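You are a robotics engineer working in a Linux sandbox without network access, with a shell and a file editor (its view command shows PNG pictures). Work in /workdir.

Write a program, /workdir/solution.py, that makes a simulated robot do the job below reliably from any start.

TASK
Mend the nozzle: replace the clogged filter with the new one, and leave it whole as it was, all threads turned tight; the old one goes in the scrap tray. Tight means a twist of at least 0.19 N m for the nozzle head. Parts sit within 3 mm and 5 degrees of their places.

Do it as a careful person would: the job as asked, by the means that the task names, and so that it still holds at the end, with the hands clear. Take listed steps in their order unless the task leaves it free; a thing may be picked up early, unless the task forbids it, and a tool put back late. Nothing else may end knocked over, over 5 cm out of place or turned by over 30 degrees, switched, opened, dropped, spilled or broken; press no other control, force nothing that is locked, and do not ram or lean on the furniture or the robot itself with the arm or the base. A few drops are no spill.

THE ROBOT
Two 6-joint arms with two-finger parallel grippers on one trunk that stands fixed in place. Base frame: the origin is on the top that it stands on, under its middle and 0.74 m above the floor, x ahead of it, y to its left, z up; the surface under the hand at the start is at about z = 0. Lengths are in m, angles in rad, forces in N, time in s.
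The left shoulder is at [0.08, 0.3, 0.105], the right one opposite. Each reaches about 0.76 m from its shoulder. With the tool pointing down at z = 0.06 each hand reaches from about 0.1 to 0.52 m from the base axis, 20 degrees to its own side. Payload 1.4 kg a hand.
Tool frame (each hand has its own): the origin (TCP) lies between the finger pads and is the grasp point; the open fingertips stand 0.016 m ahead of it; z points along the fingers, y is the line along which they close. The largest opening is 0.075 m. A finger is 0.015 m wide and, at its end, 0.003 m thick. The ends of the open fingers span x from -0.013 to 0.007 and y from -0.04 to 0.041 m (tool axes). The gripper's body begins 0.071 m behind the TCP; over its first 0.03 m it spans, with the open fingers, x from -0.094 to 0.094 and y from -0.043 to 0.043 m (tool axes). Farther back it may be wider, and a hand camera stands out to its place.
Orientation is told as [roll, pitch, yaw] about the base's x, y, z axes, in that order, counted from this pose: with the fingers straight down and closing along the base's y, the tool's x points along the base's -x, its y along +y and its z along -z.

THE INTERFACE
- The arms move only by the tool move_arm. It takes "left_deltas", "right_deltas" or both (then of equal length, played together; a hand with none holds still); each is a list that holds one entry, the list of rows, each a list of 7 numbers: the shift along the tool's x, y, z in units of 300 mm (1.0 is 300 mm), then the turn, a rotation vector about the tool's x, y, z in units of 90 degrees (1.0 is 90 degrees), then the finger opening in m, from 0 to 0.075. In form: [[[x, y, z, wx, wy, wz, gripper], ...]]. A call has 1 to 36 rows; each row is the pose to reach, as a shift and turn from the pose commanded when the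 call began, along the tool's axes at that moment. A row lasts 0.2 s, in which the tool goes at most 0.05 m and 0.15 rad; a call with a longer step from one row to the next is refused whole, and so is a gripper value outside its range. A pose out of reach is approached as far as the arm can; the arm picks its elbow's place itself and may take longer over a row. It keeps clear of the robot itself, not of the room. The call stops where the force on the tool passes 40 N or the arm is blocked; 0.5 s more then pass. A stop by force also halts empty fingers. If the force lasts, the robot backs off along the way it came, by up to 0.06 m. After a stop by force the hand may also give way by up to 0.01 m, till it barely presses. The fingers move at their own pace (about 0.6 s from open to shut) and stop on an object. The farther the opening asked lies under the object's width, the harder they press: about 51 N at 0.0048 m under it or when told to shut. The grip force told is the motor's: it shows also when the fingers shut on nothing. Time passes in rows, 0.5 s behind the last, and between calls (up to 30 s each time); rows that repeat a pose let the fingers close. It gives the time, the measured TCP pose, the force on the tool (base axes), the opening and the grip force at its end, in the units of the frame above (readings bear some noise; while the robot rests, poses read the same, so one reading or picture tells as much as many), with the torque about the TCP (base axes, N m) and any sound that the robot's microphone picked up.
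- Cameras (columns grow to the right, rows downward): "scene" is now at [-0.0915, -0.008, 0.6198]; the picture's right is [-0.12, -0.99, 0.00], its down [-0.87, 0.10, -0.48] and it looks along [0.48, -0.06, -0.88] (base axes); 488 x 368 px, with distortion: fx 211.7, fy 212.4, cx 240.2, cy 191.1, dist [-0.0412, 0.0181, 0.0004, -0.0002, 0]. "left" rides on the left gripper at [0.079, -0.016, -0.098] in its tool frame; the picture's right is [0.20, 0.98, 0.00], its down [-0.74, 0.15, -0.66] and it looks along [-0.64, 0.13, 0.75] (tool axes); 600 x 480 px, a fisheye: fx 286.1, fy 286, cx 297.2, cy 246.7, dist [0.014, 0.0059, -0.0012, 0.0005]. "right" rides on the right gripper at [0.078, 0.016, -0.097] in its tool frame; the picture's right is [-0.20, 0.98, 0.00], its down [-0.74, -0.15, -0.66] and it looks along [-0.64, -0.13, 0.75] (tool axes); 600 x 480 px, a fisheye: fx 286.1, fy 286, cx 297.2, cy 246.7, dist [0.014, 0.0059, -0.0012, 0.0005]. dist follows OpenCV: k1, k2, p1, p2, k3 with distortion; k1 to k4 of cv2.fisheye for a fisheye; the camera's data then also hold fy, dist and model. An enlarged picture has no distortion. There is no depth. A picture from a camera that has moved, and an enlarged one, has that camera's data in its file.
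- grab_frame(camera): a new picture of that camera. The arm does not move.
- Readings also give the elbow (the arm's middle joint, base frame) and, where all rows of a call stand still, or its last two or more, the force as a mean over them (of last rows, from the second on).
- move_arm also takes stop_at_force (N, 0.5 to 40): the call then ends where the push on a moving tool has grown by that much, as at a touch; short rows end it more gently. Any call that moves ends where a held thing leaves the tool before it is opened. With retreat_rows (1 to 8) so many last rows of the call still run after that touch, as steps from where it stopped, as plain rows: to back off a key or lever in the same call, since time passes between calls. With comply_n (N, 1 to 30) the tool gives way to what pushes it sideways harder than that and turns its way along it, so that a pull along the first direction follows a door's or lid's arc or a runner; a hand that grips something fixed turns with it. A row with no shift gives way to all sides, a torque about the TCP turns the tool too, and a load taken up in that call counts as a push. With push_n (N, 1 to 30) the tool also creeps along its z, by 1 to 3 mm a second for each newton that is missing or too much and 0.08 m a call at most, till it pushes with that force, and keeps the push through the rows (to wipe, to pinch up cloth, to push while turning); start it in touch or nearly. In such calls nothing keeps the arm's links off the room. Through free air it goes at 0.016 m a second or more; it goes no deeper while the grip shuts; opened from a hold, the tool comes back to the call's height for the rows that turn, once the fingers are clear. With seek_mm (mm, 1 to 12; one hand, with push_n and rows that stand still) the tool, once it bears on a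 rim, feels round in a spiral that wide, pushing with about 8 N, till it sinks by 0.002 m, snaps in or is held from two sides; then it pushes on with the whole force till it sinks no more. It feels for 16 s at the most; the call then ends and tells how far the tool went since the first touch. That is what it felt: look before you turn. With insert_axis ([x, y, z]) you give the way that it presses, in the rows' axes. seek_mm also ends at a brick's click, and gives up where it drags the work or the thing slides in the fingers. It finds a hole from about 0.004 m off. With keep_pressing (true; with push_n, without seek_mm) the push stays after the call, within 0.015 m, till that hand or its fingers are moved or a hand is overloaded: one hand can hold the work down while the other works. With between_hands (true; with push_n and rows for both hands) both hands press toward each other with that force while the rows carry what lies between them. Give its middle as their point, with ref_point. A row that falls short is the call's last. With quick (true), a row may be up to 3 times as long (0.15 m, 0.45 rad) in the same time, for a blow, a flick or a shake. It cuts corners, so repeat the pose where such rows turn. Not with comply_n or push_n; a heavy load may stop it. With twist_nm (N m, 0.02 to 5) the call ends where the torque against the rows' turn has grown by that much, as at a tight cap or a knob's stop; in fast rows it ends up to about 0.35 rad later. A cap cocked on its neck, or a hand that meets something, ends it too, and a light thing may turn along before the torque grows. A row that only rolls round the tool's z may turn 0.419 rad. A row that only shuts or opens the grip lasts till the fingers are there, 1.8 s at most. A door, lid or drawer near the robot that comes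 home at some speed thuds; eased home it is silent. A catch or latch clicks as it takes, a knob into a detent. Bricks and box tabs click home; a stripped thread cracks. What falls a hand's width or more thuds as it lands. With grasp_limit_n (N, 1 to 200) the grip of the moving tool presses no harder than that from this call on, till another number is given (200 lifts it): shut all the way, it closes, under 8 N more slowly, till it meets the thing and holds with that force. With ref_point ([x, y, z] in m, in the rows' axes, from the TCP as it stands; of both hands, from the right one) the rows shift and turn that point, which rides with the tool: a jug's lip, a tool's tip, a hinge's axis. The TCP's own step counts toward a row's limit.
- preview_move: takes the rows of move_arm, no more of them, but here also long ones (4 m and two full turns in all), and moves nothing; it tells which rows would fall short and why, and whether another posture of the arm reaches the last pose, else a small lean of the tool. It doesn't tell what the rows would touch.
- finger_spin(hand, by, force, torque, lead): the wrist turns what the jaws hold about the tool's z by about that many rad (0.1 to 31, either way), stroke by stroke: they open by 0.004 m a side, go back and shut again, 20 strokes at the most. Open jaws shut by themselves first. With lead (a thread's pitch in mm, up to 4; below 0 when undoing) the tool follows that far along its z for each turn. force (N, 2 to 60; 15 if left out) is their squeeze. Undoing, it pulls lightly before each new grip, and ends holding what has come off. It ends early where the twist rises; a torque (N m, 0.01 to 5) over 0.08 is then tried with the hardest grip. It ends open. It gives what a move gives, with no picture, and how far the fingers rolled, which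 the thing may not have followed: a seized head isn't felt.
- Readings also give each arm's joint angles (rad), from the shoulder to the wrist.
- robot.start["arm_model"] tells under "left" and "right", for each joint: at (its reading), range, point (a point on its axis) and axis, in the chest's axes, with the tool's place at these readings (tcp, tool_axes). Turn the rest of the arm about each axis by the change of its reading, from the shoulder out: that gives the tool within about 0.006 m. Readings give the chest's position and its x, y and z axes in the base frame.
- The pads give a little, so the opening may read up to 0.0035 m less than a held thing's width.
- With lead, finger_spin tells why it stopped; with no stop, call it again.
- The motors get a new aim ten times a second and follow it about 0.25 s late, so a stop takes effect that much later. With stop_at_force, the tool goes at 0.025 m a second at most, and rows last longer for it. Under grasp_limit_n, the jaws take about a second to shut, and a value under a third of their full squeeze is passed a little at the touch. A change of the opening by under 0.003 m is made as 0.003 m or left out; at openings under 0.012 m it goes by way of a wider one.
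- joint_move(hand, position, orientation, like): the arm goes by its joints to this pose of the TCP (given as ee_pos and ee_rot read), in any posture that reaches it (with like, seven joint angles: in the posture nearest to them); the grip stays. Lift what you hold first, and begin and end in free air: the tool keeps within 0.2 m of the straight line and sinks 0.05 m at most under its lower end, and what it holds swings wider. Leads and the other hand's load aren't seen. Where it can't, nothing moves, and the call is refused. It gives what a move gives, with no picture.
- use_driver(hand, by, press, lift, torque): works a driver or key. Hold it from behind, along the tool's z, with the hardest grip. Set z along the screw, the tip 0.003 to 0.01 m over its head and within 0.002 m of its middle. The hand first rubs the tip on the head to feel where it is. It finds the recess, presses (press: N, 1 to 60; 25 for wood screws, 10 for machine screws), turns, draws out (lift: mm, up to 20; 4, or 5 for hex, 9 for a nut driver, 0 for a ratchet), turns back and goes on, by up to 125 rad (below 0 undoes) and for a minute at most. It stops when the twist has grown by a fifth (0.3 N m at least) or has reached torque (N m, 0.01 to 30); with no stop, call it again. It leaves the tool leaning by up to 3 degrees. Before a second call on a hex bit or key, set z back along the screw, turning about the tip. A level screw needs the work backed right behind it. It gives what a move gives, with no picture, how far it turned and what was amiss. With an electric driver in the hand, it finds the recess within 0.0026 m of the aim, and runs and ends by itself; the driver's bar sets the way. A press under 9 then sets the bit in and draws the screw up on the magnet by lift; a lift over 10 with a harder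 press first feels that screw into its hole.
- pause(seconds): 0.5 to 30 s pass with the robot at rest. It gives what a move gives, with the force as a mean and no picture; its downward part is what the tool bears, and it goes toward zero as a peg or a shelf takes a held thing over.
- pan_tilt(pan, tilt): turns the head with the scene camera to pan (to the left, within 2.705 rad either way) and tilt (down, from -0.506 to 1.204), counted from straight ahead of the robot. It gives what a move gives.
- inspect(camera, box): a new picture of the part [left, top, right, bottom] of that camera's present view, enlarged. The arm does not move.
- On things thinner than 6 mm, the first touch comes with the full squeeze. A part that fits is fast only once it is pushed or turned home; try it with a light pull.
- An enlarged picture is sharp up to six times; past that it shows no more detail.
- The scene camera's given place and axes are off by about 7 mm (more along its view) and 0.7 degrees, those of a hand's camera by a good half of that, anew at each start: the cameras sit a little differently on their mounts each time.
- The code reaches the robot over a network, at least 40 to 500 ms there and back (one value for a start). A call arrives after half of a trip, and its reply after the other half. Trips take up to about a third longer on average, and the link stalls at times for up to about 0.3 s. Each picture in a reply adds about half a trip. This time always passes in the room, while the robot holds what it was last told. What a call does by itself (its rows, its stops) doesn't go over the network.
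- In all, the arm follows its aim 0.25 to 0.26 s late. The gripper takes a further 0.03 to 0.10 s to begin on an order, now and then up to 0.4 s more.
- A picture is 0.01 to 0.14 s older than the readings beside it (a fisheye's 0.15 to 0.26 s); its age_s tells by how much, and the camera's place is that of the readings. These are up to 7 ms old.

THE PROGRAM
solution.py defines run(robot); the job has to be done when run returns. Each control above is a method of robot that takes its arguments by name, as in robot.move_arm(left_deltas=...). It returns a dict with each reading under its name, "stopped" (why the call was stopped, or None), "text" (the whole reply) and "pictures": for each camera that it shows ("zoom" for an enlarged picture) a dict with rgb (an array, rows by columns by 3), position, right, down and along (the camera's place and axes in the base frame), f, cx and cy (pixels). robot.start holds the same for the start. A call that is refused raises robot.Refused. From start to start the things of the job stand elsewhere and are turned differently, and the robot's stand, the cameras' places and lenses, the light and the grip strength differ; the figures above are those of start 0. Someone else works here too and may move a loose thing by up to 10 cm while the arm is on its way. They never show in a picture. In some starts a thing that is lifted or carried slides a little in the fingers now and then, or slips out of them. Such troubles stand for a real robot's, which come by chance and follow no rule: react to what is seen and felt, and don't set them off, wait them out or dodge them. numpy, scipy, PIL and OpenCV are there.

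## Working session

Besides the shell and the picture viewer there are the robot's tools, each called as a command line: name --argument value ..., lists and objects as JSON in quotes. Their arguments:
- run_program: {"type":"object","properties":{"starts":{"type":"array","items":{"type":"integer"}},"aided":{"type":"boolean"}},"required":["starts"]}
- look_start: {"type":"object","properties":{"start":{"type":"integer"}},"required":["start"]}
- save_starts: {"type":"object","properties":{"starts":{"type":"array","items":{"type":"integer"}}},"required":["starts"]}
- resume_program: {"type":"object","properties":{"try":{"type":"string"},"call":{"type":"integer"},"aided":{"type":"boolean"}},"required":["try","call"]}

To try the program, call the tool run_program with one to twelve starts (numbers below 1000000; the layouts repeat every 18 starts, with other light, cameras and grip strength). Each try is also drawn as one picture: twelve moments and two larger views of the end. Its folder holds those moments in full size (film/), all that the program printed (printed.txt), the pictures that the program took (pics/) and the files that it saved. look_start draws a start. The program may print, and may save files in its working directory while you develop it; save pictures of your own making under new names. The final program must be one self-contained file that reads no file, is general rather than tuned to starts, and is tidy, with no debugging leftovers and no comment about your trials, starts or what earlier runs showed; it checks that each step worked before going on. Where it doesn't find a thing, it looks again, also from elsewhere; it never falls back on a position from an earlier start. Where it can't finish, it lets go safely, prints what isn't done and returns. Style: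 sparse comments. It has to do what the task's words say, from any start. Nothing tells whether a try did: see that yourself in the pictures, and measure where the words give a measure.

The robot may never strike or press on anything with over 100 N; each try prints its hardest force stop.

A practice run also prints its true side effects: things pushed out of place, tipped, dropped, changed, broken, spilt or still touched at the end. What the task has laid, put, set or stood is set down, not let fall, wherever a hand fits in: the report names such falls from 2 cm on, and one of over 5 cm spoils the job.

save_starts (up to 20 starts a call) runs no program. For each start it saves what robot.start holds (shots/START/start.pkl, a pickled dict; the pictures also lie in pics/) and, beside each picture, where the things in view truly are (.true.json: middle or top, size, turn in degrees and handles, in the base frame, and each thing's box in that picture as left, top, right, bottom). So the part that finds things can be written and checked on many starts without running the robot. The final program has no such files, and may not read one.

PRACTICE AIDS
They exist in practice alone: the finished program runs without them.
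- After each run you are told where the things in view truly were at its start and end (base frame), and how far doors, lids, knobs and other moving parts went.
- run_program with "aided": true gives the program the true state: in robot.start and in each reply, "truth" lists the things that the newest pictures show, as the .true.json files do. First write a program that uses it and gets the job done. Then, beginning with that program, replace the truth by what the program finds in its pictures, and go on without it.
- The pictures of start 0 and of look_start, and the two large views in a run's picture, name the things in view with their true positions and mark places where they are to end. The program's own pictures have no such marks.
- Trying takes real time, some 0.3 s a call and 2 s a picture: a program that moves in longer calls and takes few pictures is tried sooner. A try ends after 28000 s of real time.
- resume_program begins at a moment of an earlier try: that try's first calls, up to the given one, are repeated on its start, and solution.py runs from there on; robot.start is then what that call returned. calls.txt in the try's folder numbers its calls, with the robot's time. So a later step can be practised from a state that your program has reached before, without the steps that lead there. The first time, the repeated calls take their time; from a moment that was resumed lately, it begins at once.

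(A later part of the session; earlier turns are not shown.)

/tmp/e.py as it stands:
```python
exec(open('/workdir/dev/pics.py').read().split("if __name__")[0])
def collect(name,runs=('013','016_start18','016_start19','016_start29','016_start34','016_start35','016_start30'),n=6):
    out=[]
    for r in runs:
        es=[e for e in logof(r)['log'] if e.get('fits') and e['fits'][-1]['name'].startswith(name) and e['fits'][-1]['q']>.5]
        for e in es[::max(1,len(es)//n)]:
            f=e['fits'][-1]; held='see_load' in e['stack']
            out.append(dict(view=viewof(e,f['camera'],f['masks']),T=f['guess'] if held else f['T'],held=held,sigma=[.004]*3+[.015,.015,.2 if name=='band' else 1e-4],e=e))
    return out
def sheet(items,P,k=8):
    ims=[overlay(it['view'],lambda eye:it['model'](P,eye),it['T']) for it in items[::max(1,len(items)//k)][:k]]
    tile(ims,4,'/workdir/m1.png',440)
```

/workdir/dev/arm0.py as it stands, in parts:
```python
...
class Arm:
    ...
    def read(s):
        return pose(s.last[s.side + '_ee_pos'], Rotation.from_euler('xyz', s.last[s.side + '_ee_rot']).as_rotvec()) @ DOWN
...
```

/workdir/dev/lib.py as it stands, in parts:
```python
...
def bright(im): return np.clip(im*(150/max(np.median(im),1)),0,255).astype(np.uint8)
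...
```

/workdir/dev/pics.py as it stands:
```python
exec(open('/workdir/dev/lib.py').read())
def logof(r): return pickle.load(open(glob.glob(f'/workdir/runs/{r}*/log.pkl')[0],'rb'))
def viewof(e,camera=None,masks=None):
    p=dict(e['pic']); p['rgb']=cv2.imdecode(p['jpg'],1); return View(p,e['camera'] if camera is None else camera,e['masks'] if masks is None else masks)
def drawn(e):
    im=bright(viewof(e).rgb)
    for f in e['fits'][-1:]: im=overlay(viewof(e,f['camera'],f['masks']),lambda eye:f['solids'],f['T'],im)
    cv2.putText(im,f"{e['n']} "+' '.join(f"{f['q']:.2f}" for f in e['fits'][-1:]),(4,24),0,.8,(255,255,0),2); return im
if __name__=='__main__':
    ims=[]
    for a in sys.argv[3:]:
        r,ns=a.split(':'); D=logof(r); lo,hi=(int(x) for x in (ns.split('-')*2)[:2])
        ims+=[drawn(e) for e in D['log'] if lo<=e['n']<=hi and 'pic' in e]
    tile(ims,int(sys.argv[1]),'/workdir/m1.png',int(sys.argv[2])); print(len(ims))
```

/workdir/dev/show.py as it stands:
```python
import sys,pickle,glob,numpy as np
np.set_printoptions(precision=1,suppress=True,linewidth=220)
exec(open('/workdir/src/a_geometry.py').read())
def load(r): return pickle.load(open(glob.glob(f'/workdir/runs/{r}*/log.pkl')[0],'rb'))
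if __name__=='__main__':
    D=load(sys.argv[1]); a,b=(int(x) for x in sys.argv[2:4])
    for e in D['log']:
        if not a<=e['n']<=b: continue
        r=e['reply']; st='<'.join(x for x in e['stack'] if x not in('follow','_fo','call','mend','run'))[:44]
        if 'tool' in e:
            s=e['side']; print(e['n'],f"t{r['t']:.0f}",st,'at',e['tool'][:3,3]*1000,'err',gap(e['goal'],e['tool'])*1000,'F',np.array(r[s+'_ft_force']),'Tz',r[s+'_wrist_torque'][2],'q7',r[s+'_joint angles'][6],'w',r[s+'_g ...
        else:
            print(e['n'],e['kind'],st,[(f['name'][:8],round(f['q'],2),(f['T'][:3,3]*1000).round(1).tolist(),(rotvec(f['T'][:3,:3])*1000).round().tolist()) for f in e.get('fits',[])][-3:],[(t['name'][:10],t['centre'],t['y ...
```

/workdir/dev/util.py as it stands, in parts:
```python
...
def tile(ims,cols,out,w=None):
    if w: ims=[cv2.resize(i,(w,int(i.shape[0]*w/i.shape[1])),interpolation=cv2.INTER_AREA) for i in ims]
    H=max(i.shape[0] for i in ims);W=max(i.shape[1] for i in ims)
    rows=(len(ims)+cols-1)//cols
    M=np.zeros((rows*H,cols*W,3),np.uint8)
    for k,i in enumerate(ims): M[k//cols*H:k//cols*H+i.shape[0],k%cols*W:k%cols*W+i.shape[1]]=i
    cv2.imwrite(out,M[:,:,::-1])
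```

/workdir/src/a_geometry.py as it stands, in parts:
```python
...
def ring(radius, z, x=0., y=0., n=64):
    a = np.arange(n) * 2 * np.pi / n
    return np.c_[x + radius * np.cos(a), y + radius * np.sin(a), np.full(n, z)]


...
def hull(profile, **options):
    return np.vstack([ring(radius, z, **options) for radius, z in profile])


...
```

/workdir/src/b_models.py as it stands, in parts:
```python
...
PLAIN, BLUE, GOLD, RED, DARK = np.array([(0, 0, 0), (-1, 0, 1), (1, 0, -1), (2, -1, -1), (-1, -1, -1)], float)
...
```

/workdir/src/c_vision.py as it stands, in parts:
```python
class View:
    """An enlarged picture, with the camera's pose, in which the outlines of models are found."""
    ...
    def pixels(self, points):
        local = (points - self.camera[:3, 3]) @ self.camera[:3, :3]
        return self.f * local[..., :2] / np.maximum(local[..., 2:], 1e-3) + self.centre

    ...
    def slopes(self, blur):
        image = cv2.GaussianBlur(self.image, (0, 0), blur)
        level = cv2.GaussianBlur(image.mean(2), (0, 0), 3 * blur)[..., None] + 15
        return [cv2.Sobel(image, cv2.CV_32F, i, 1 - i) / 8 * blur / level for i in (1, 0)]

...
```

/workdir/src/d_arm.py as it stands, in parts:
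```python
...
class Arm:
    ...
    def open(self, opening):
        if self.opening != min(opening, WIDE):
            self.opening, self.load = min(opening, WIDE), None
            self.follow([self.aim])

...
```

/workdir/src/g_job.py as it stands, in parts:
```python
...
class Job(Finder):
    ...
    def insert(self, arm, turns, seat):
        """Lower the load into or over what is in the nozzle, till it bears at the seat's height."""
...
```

View /workdir/m1.png

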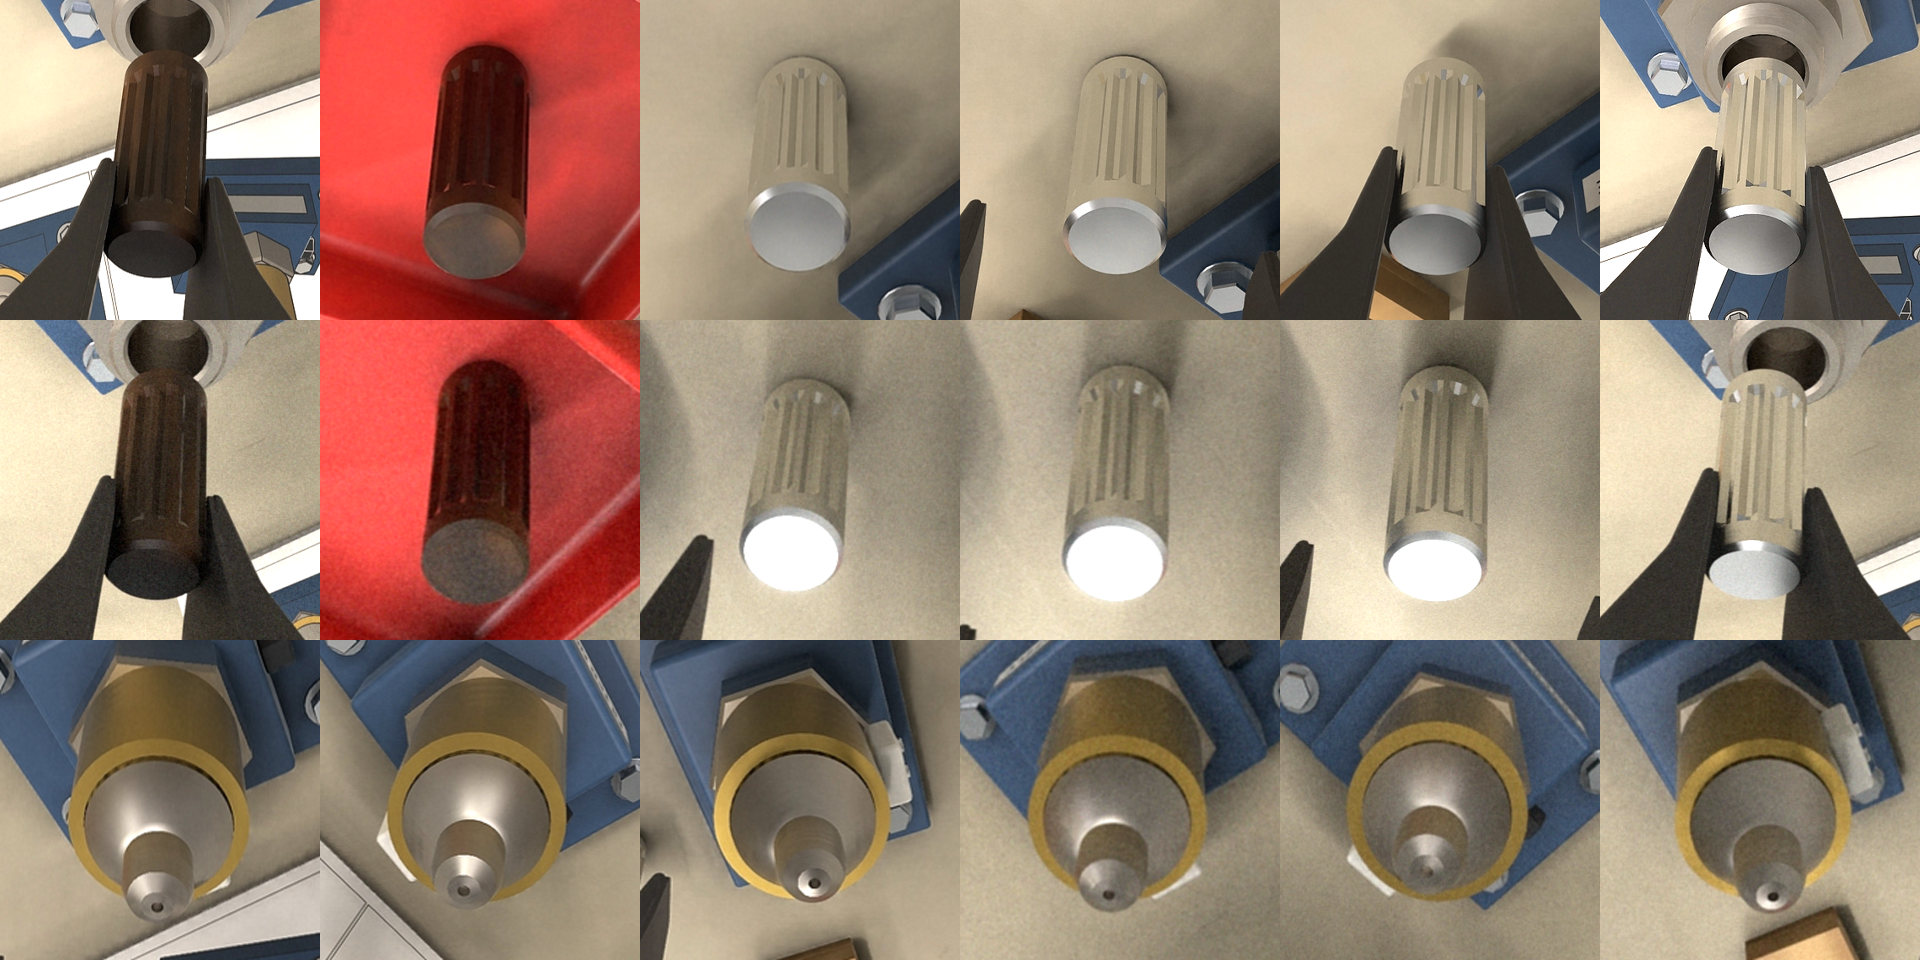

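```bash
cd /workdir && python - <<'E'
import sys; sys.path.insert(0,'dev')
from show import *
J=[0,1,3,4,5,6]; FR=np.array([.005,.012,.009,.0095,.0105,.009])
for r in ('016_start18','016_start19','016_start34','016_start35'):
    L=load(r)['log']; prev=None; rows={}; stopped=0
    for e in L:
        if 'qgoal' not in e or e['side']!='left': continue
        q=np.array(e['reply']['left_joint angles'])[J]
        if e['reply']['stopped']: stopped+=1
        elif prev is not None and e['stack'][2] in('travel','straight') and 'lower' not in e['stack'] and 'unscrew'!=e['stack'][3]:
            d=e['qgoal']-prev
            x=np.where(abs(d)>.04,q-e['qgoal']+np.sign(d)*FR,np.nan)
            if e['stack'][2]=='straight': rows.setdefault((stopped>0,e['load']),[]).append(x)
        prev=e['qgoal']
    print(r)
    for k,v in rows.items(): print('  ',k,len(v),np.nanmean(v,0)*1000)
E
```

```text
016_start18
   (False, None) 14 [ nan -4.6  1.2 -3.   nan  nan]
   (False, 'heater band') 2 [ nan  7.5 12.3 -8.7  nan  nan]
   (False, 'nozzle head') 5 [ nan  nan  5.6 -5.5  nan  nan]
   (False, 'clogged filter') 2 [ nan  nan -1.6  4.1  nan  nan]
   (False, 'new filter') 6 [ nan  nan -1.1  3.8  nan  nan]
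   (True, None) 4 [  nan -13.1   9.   -8.5   nan   3.6]
   (True, 'heater band') 3 [ nan  8.6 -6.   2.   nan  nan]
016_start19
   (False, None) 14 [ nan -0.7  7.4 -8.9  nan  nan]
   (False, 'heater band') 2 [ nan  nan 10.4 -4.5  nan  nan]
   (False, 'nozzle head') 5 [ nan -4.1  8.7 -6.   nan  nan]
   (False, 'clogged filter') 2 [ nan 19.  -8.7 11.2  nan  nan]
   (False, 'new filter') 5 [ nan  nan -1.   1.8  nan  nan]
   (True, None) 4 [ nan -1.9  8.  -3.8  nan  nan]
   (True, 'heater band') 3 [ nan  nan  7.8 -3.8  nan  nan]
016_start34
   (False, None) 14 [ nan  0.1  0.3 -7.1  nan  nan]
   (False, 'heater band') 2 [ nan -1.8 11.1 -0.9  nan  nan]
   (False, 'nozzle head') 6 [  nan -15.5   3.3  -4.    nan   nan]
   (False, 'clogged filter') 2 [ nan 20.8 -6.8  4.9  nan  nan]
   (False, 'new filter') 4 [ nan  nan  8.5 -3.2  nan  nan]
   (True, None) 4 [  nan -13.2   4.6  -5.5   nan   3.3]
   (True, 'heater band') 3 [ nan  nan  4.3 -4.5  nan  nan]
016_start35
   (False, None) 14 [ nan  1.9  1.3 -2.   nan  nan]
   (False, 'heater band') 2 [ nan  nan 13.9 -9.6  nan  nan]
   (False, 'nozzle head') 5 [ nan  nan  2.5 -3.1  nan  nan]
   (False, 'clogged filter') 2 [  nan  34.3 -15.9  11.4   nan   nan]
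   (False, 'new filter') 5 [ nan  8.2 -4.8  2.8  nan  nan]
   (True, None) 4 [  nan -19.5  15.1  -3.4   nan  54. ]
   (True, 'heater band') 3 [ nan  nan  1.5 -3.4  nan  nan]<stdin>:16: RuntimeWarning: Mean of empty slice
```

```bash
cd /workdir && cat > /tmp/g.py <<'E'
exec(open('/workdir/dev/pics.py').read().split("if __name__")[0])
CELL=.001; CORNER=np.array([.62,.48]); SIZE=(960,660)
def plan_view(views):
    eye=views[0].camera[:3,3]
    rows,cols=np.mgrid[:SIZE[1],:SIZE[0]]
    table=np.dstack([CORNER[0]-rows*CELL,CORNER[1]-cols*CELL,0*rows])
    tot=0;ws=1e-6
    for v in views:
        uv=v.pixels(table).astype(np.float32)
        w=np.clip(np.minimum(uv,v.size-1-uv).min(2,keepdims=True),0,40)
        tot=tot+w*cv2.remap(v.rgb,uv,None,cv2.INTER_CUBIC); ws=ws+w
    cy,cx=(CORNER-eye[:2])/CELL
    return View(dict(rgb=tot/ws,f=eye[2]/CELL,cx=cx,cy=cy,position=eye,right=(0,-1,0),down=(-1,0,0),along=(0,0,-1)))
def bare(v):
    im=cv2.GaussianBlur(v.image,(0,0),1.2)+1
    tint=im/im.mean(2,keepdims=True)
    gx,gy=v.slopes(1.5); g=np.sqrt((gx**2+gy**2).mean(2))
    ref=np.median(tint[300:560,250:710][::4,::4].reshape(-1,3),0)
    return norm(tint-ref,axis=2),g,im.mean(2)/np.median(im[300:560,250:710].mean(2))
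if __name__=='__main__':
    ims=[]
    for r in ('016_start18','016_start34','016_start29'):
        vs=[viewof(e) for e in logof(r)['log'] if 'pic' in e and 'survey' in e['stack']]
        print([np.median(v.rgb) for v in vs])
        P=plan_view(vs); d,g,l=bare(P)
        ims+=[bright(P.rgb),np.dstack([np.clip(d/.15*255,0,255)]*3).astype(np.uint8),np.dstack([np.clip(g/.04*255,0,255)]*3).astype(np.uint8)]
    tile(ims,3,'/workdir/m1.png',660)
E
python /tmp/g.py
```

```text
[np.float64(112.0), np.float64(111.0), np.float64(113.0), np.float64(110.0)]
[np.float64(138.0), np.float64(133.0), np.float64(136.0), np.float64(128.0)]
[np.float64(127.0), np.float64(124.0), np.float64(126.0), np.float64(122.0)]
```

View /workdir/m1.png

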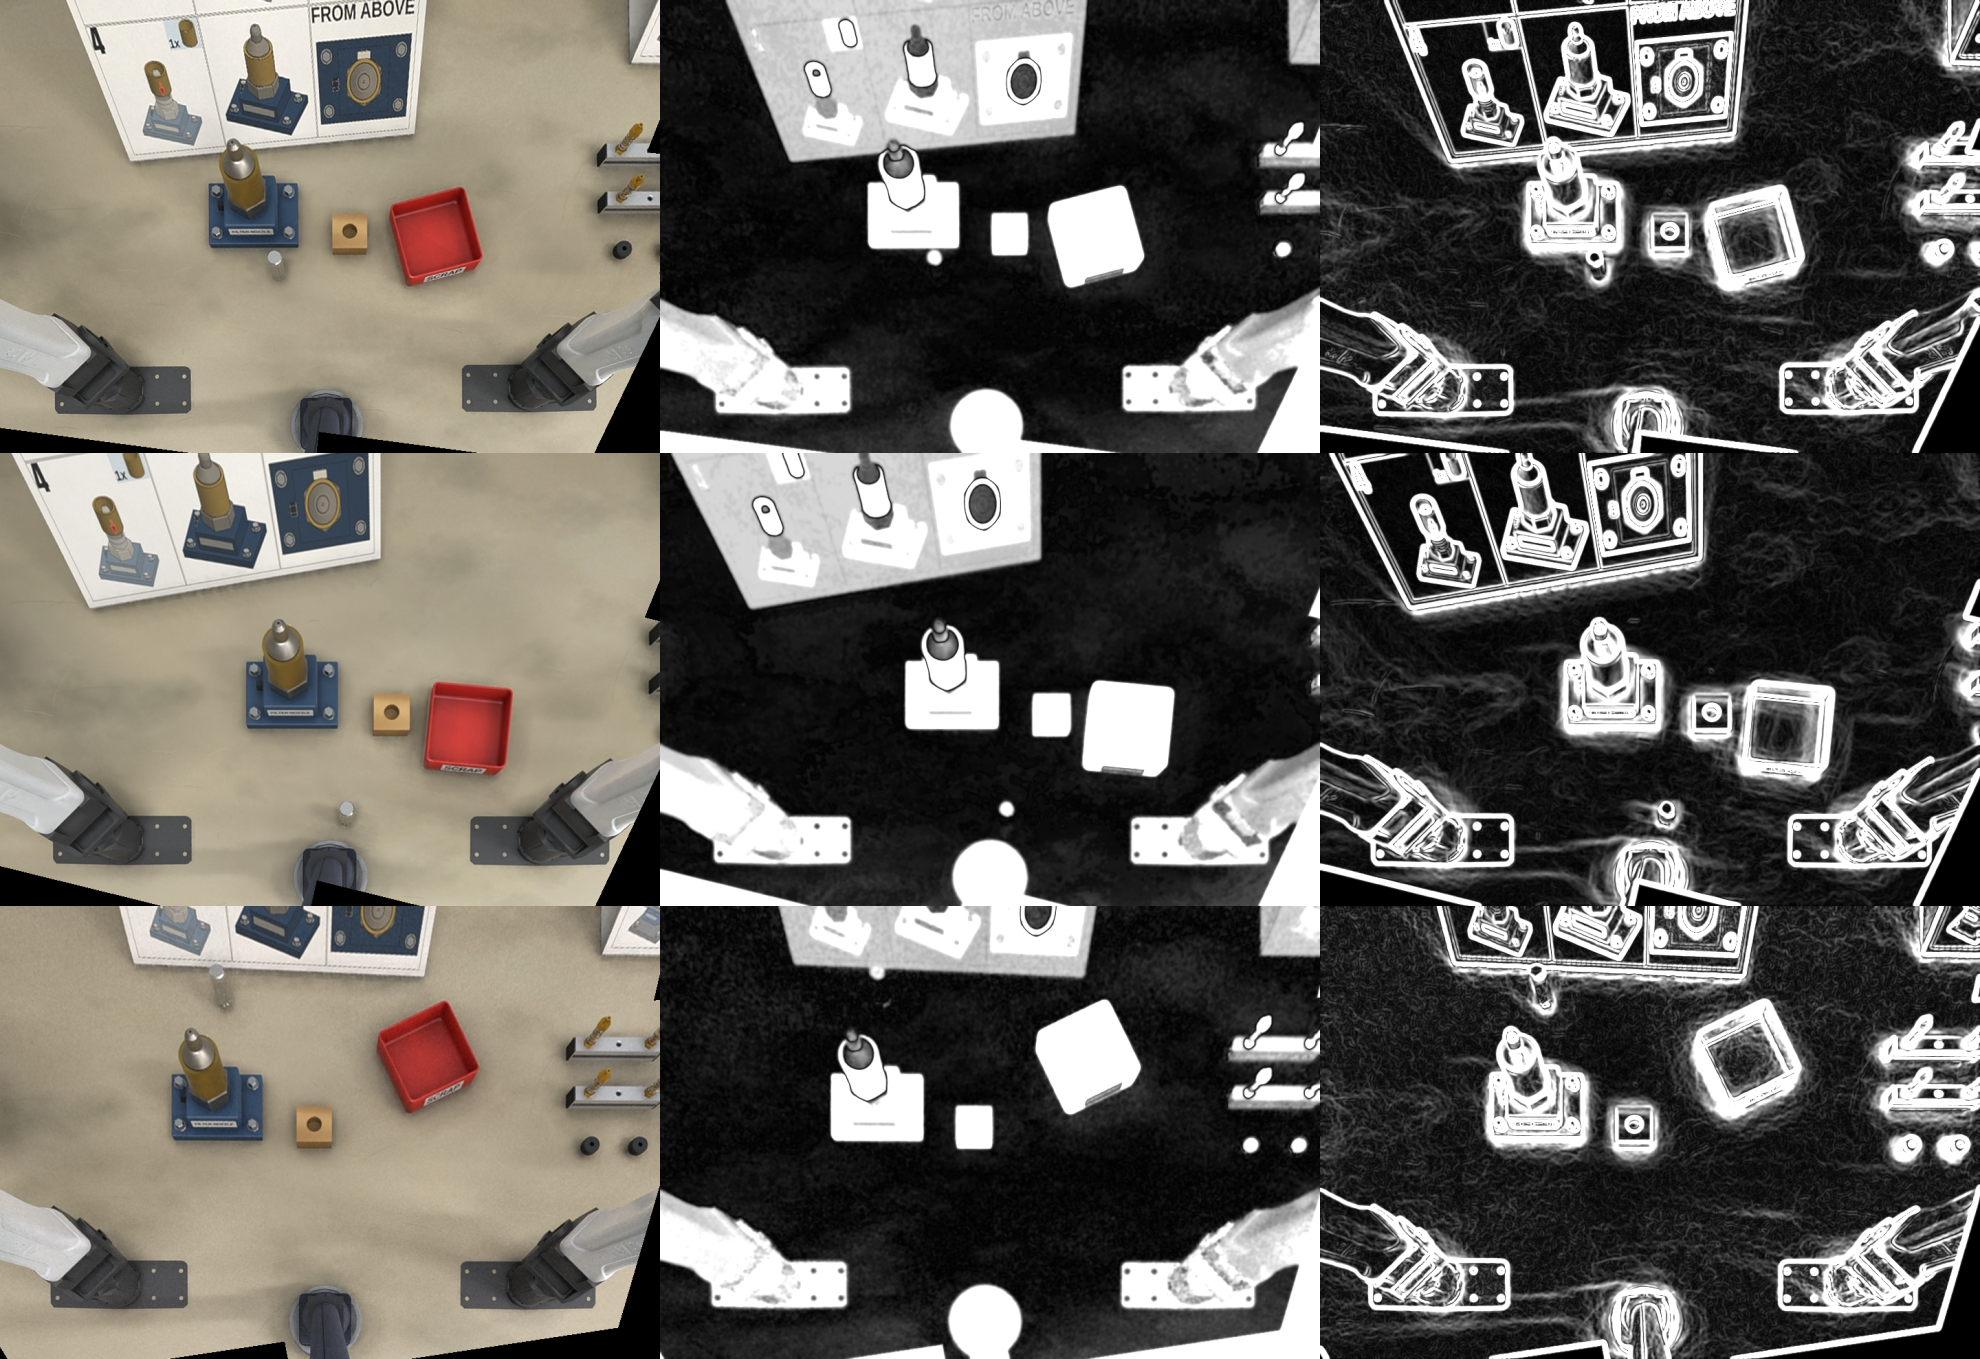

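```bash
cd /workdir
cat > /tmp/f.py <<'E'
exec(open('/tmp/e.py').read())
P=dict(r=.01,h=.05,c=.001,cz=.001,c0=.001,cz0=.001)
def m(P,eye):
    g=type('o',(),P)
    return [(hull([(g.r-g.c,0),(g.r,g.cz),(g.r,g.h-g.cz),(g.r-g.c,g.h)]),PLAIN),(ring(g.r-g.c,g.h),PLAIN)]
I=collect('filter',n=12)
for it in I: it['model']=m; it['sigma']=[.004,.004,.002,.01,.01,1e-4]
X=ba(I,P,['h','c','cz'],(9,7,5,4,3,3,2,2,2),.002); sheet(I,P)
for held in (0,1): print(held,np.mean([X[it['group']] for it in I if it['held']==held],0)*1000,np.std([X[it['group']] for it in I if it['held']==held],0)*1000)
X=ba(I,P,['r','c','cz'],(3,2,2,2),.002)
for held in (0,1): print(held,np.mean([X[it['group']] for it in I if it['held']==held],0)*1000)
print([round(it['T'][2,3]*1000,1) for it in I if not it['held']])
E
python /tmp/f.py
```

```text
{'h': 0.04993, 'c': 0.00111, 'cz': 0.00111}
[0.87, 0.91, 0.98, 0.82, 0.83, 0.88, 0.87, 0.85, 0.85, 0.91, 0.9, 0.94, 0.91, 0.88, 0.75, 0.86, 0.84, 0.83, 0.82, 0.94, 0.93, 0.95, 0.86, 0.88, 0.35, 0.73, 0.89, 0.9, 0.89, 0.92, 0.91, 0.97, 0.84, 0.85, 0.79, 0.65, 0.91, 0.91, 0.86, 0.89, 0.96, 0.94, 1.0, 0.9, 0.83, 0.82, 0.83, 0.9, 0.82, 0.92, 0.88, 0.82, 0.76, 0.57, 0.86, 0.88, 0.87, 0.85, 0.89, 0.98, 0.82, 0.93, 0.77, 0.89, 0.88, 0.87]
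0 [-2.37263703e-01  2.01561201e-01  5.87175545e-01 -1.99658054e+00
 -1.02056658e+00  2.00450559e-06] [1.71442518e-01 1.61822522e-01 2.09029138e-01 1.52254652e+00
 1.59782450e+00 1.23354569e-05]
1 [-2.41061412e-01  1.98259334e-01  4.13928525e-01 -1.12173977e+00
 -7.86975984e-01  8.08815418e-07] [3.24103352e-01 3.12754411e-01 3.71844066e-01 2.77889615e+00
 2.66385601e+00 2.13361011e-05]
{'r': 0.01003, 'c': 0.00112, 'cz': 0.00109}
[0.88, 0.92, 0.97, 0.81, 0.84, 0.9, 0.87, 0.86, 0.84, 0.91, 0.9, 0.95, 0.92, 0.89, 0.75, 0.86, 0.85, 0.83, 0.82, 0.95, 0.93, 0.96, 0.87, 0.87, 0.4, 0.73, 0.89, 0.91, 0.87, 0.93, 0.91, 0.97, 0.84, 0.85, 0.8, 0.65, 0.92, 0.93, 0.85, 0.88, 0.97, 0.94, 1.0, 0.89, 0.82, 0.8, 0.83, 0.89, 0.8, 0.94, 0.88, 0.82, 0.73, 0.57, 0.87, 0.87, 0.88, 0.86, 0.88, 0.97, 0.82, 0.93, 0.77, 0.89, 0.87, 0.87]
0 [-1.26003361e-01  1.08718454e-01  3.80868181e-01 -1.63525777e+00
 -5.98831308e-01  1.47317929e-06]
1 [-1.32081743e-01  1.16603476e-01  2.75534173e-01 -7.43915220e-01
 -3.10908806e-01 -1.55946845e-06]
[np.float64(9.9), np.float64(0.7), np.float64(0.9), np.float64(9.5), np.float64(0.0), np.float64(0.2), np.float64(12.0), np.float64(3.6), np.float64(4.1), np.float64(9.6), np.float64(3.6), np.float64(3.1), np.float64(11.4), np.float64(6.0), np.float64(5.7), np.float64(5.5), np.float64(6.6), np.float64(-1.2), np.float64(-0.5), np.float64(11.4), np.float64(4.7), np.float64(4.2)]
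```

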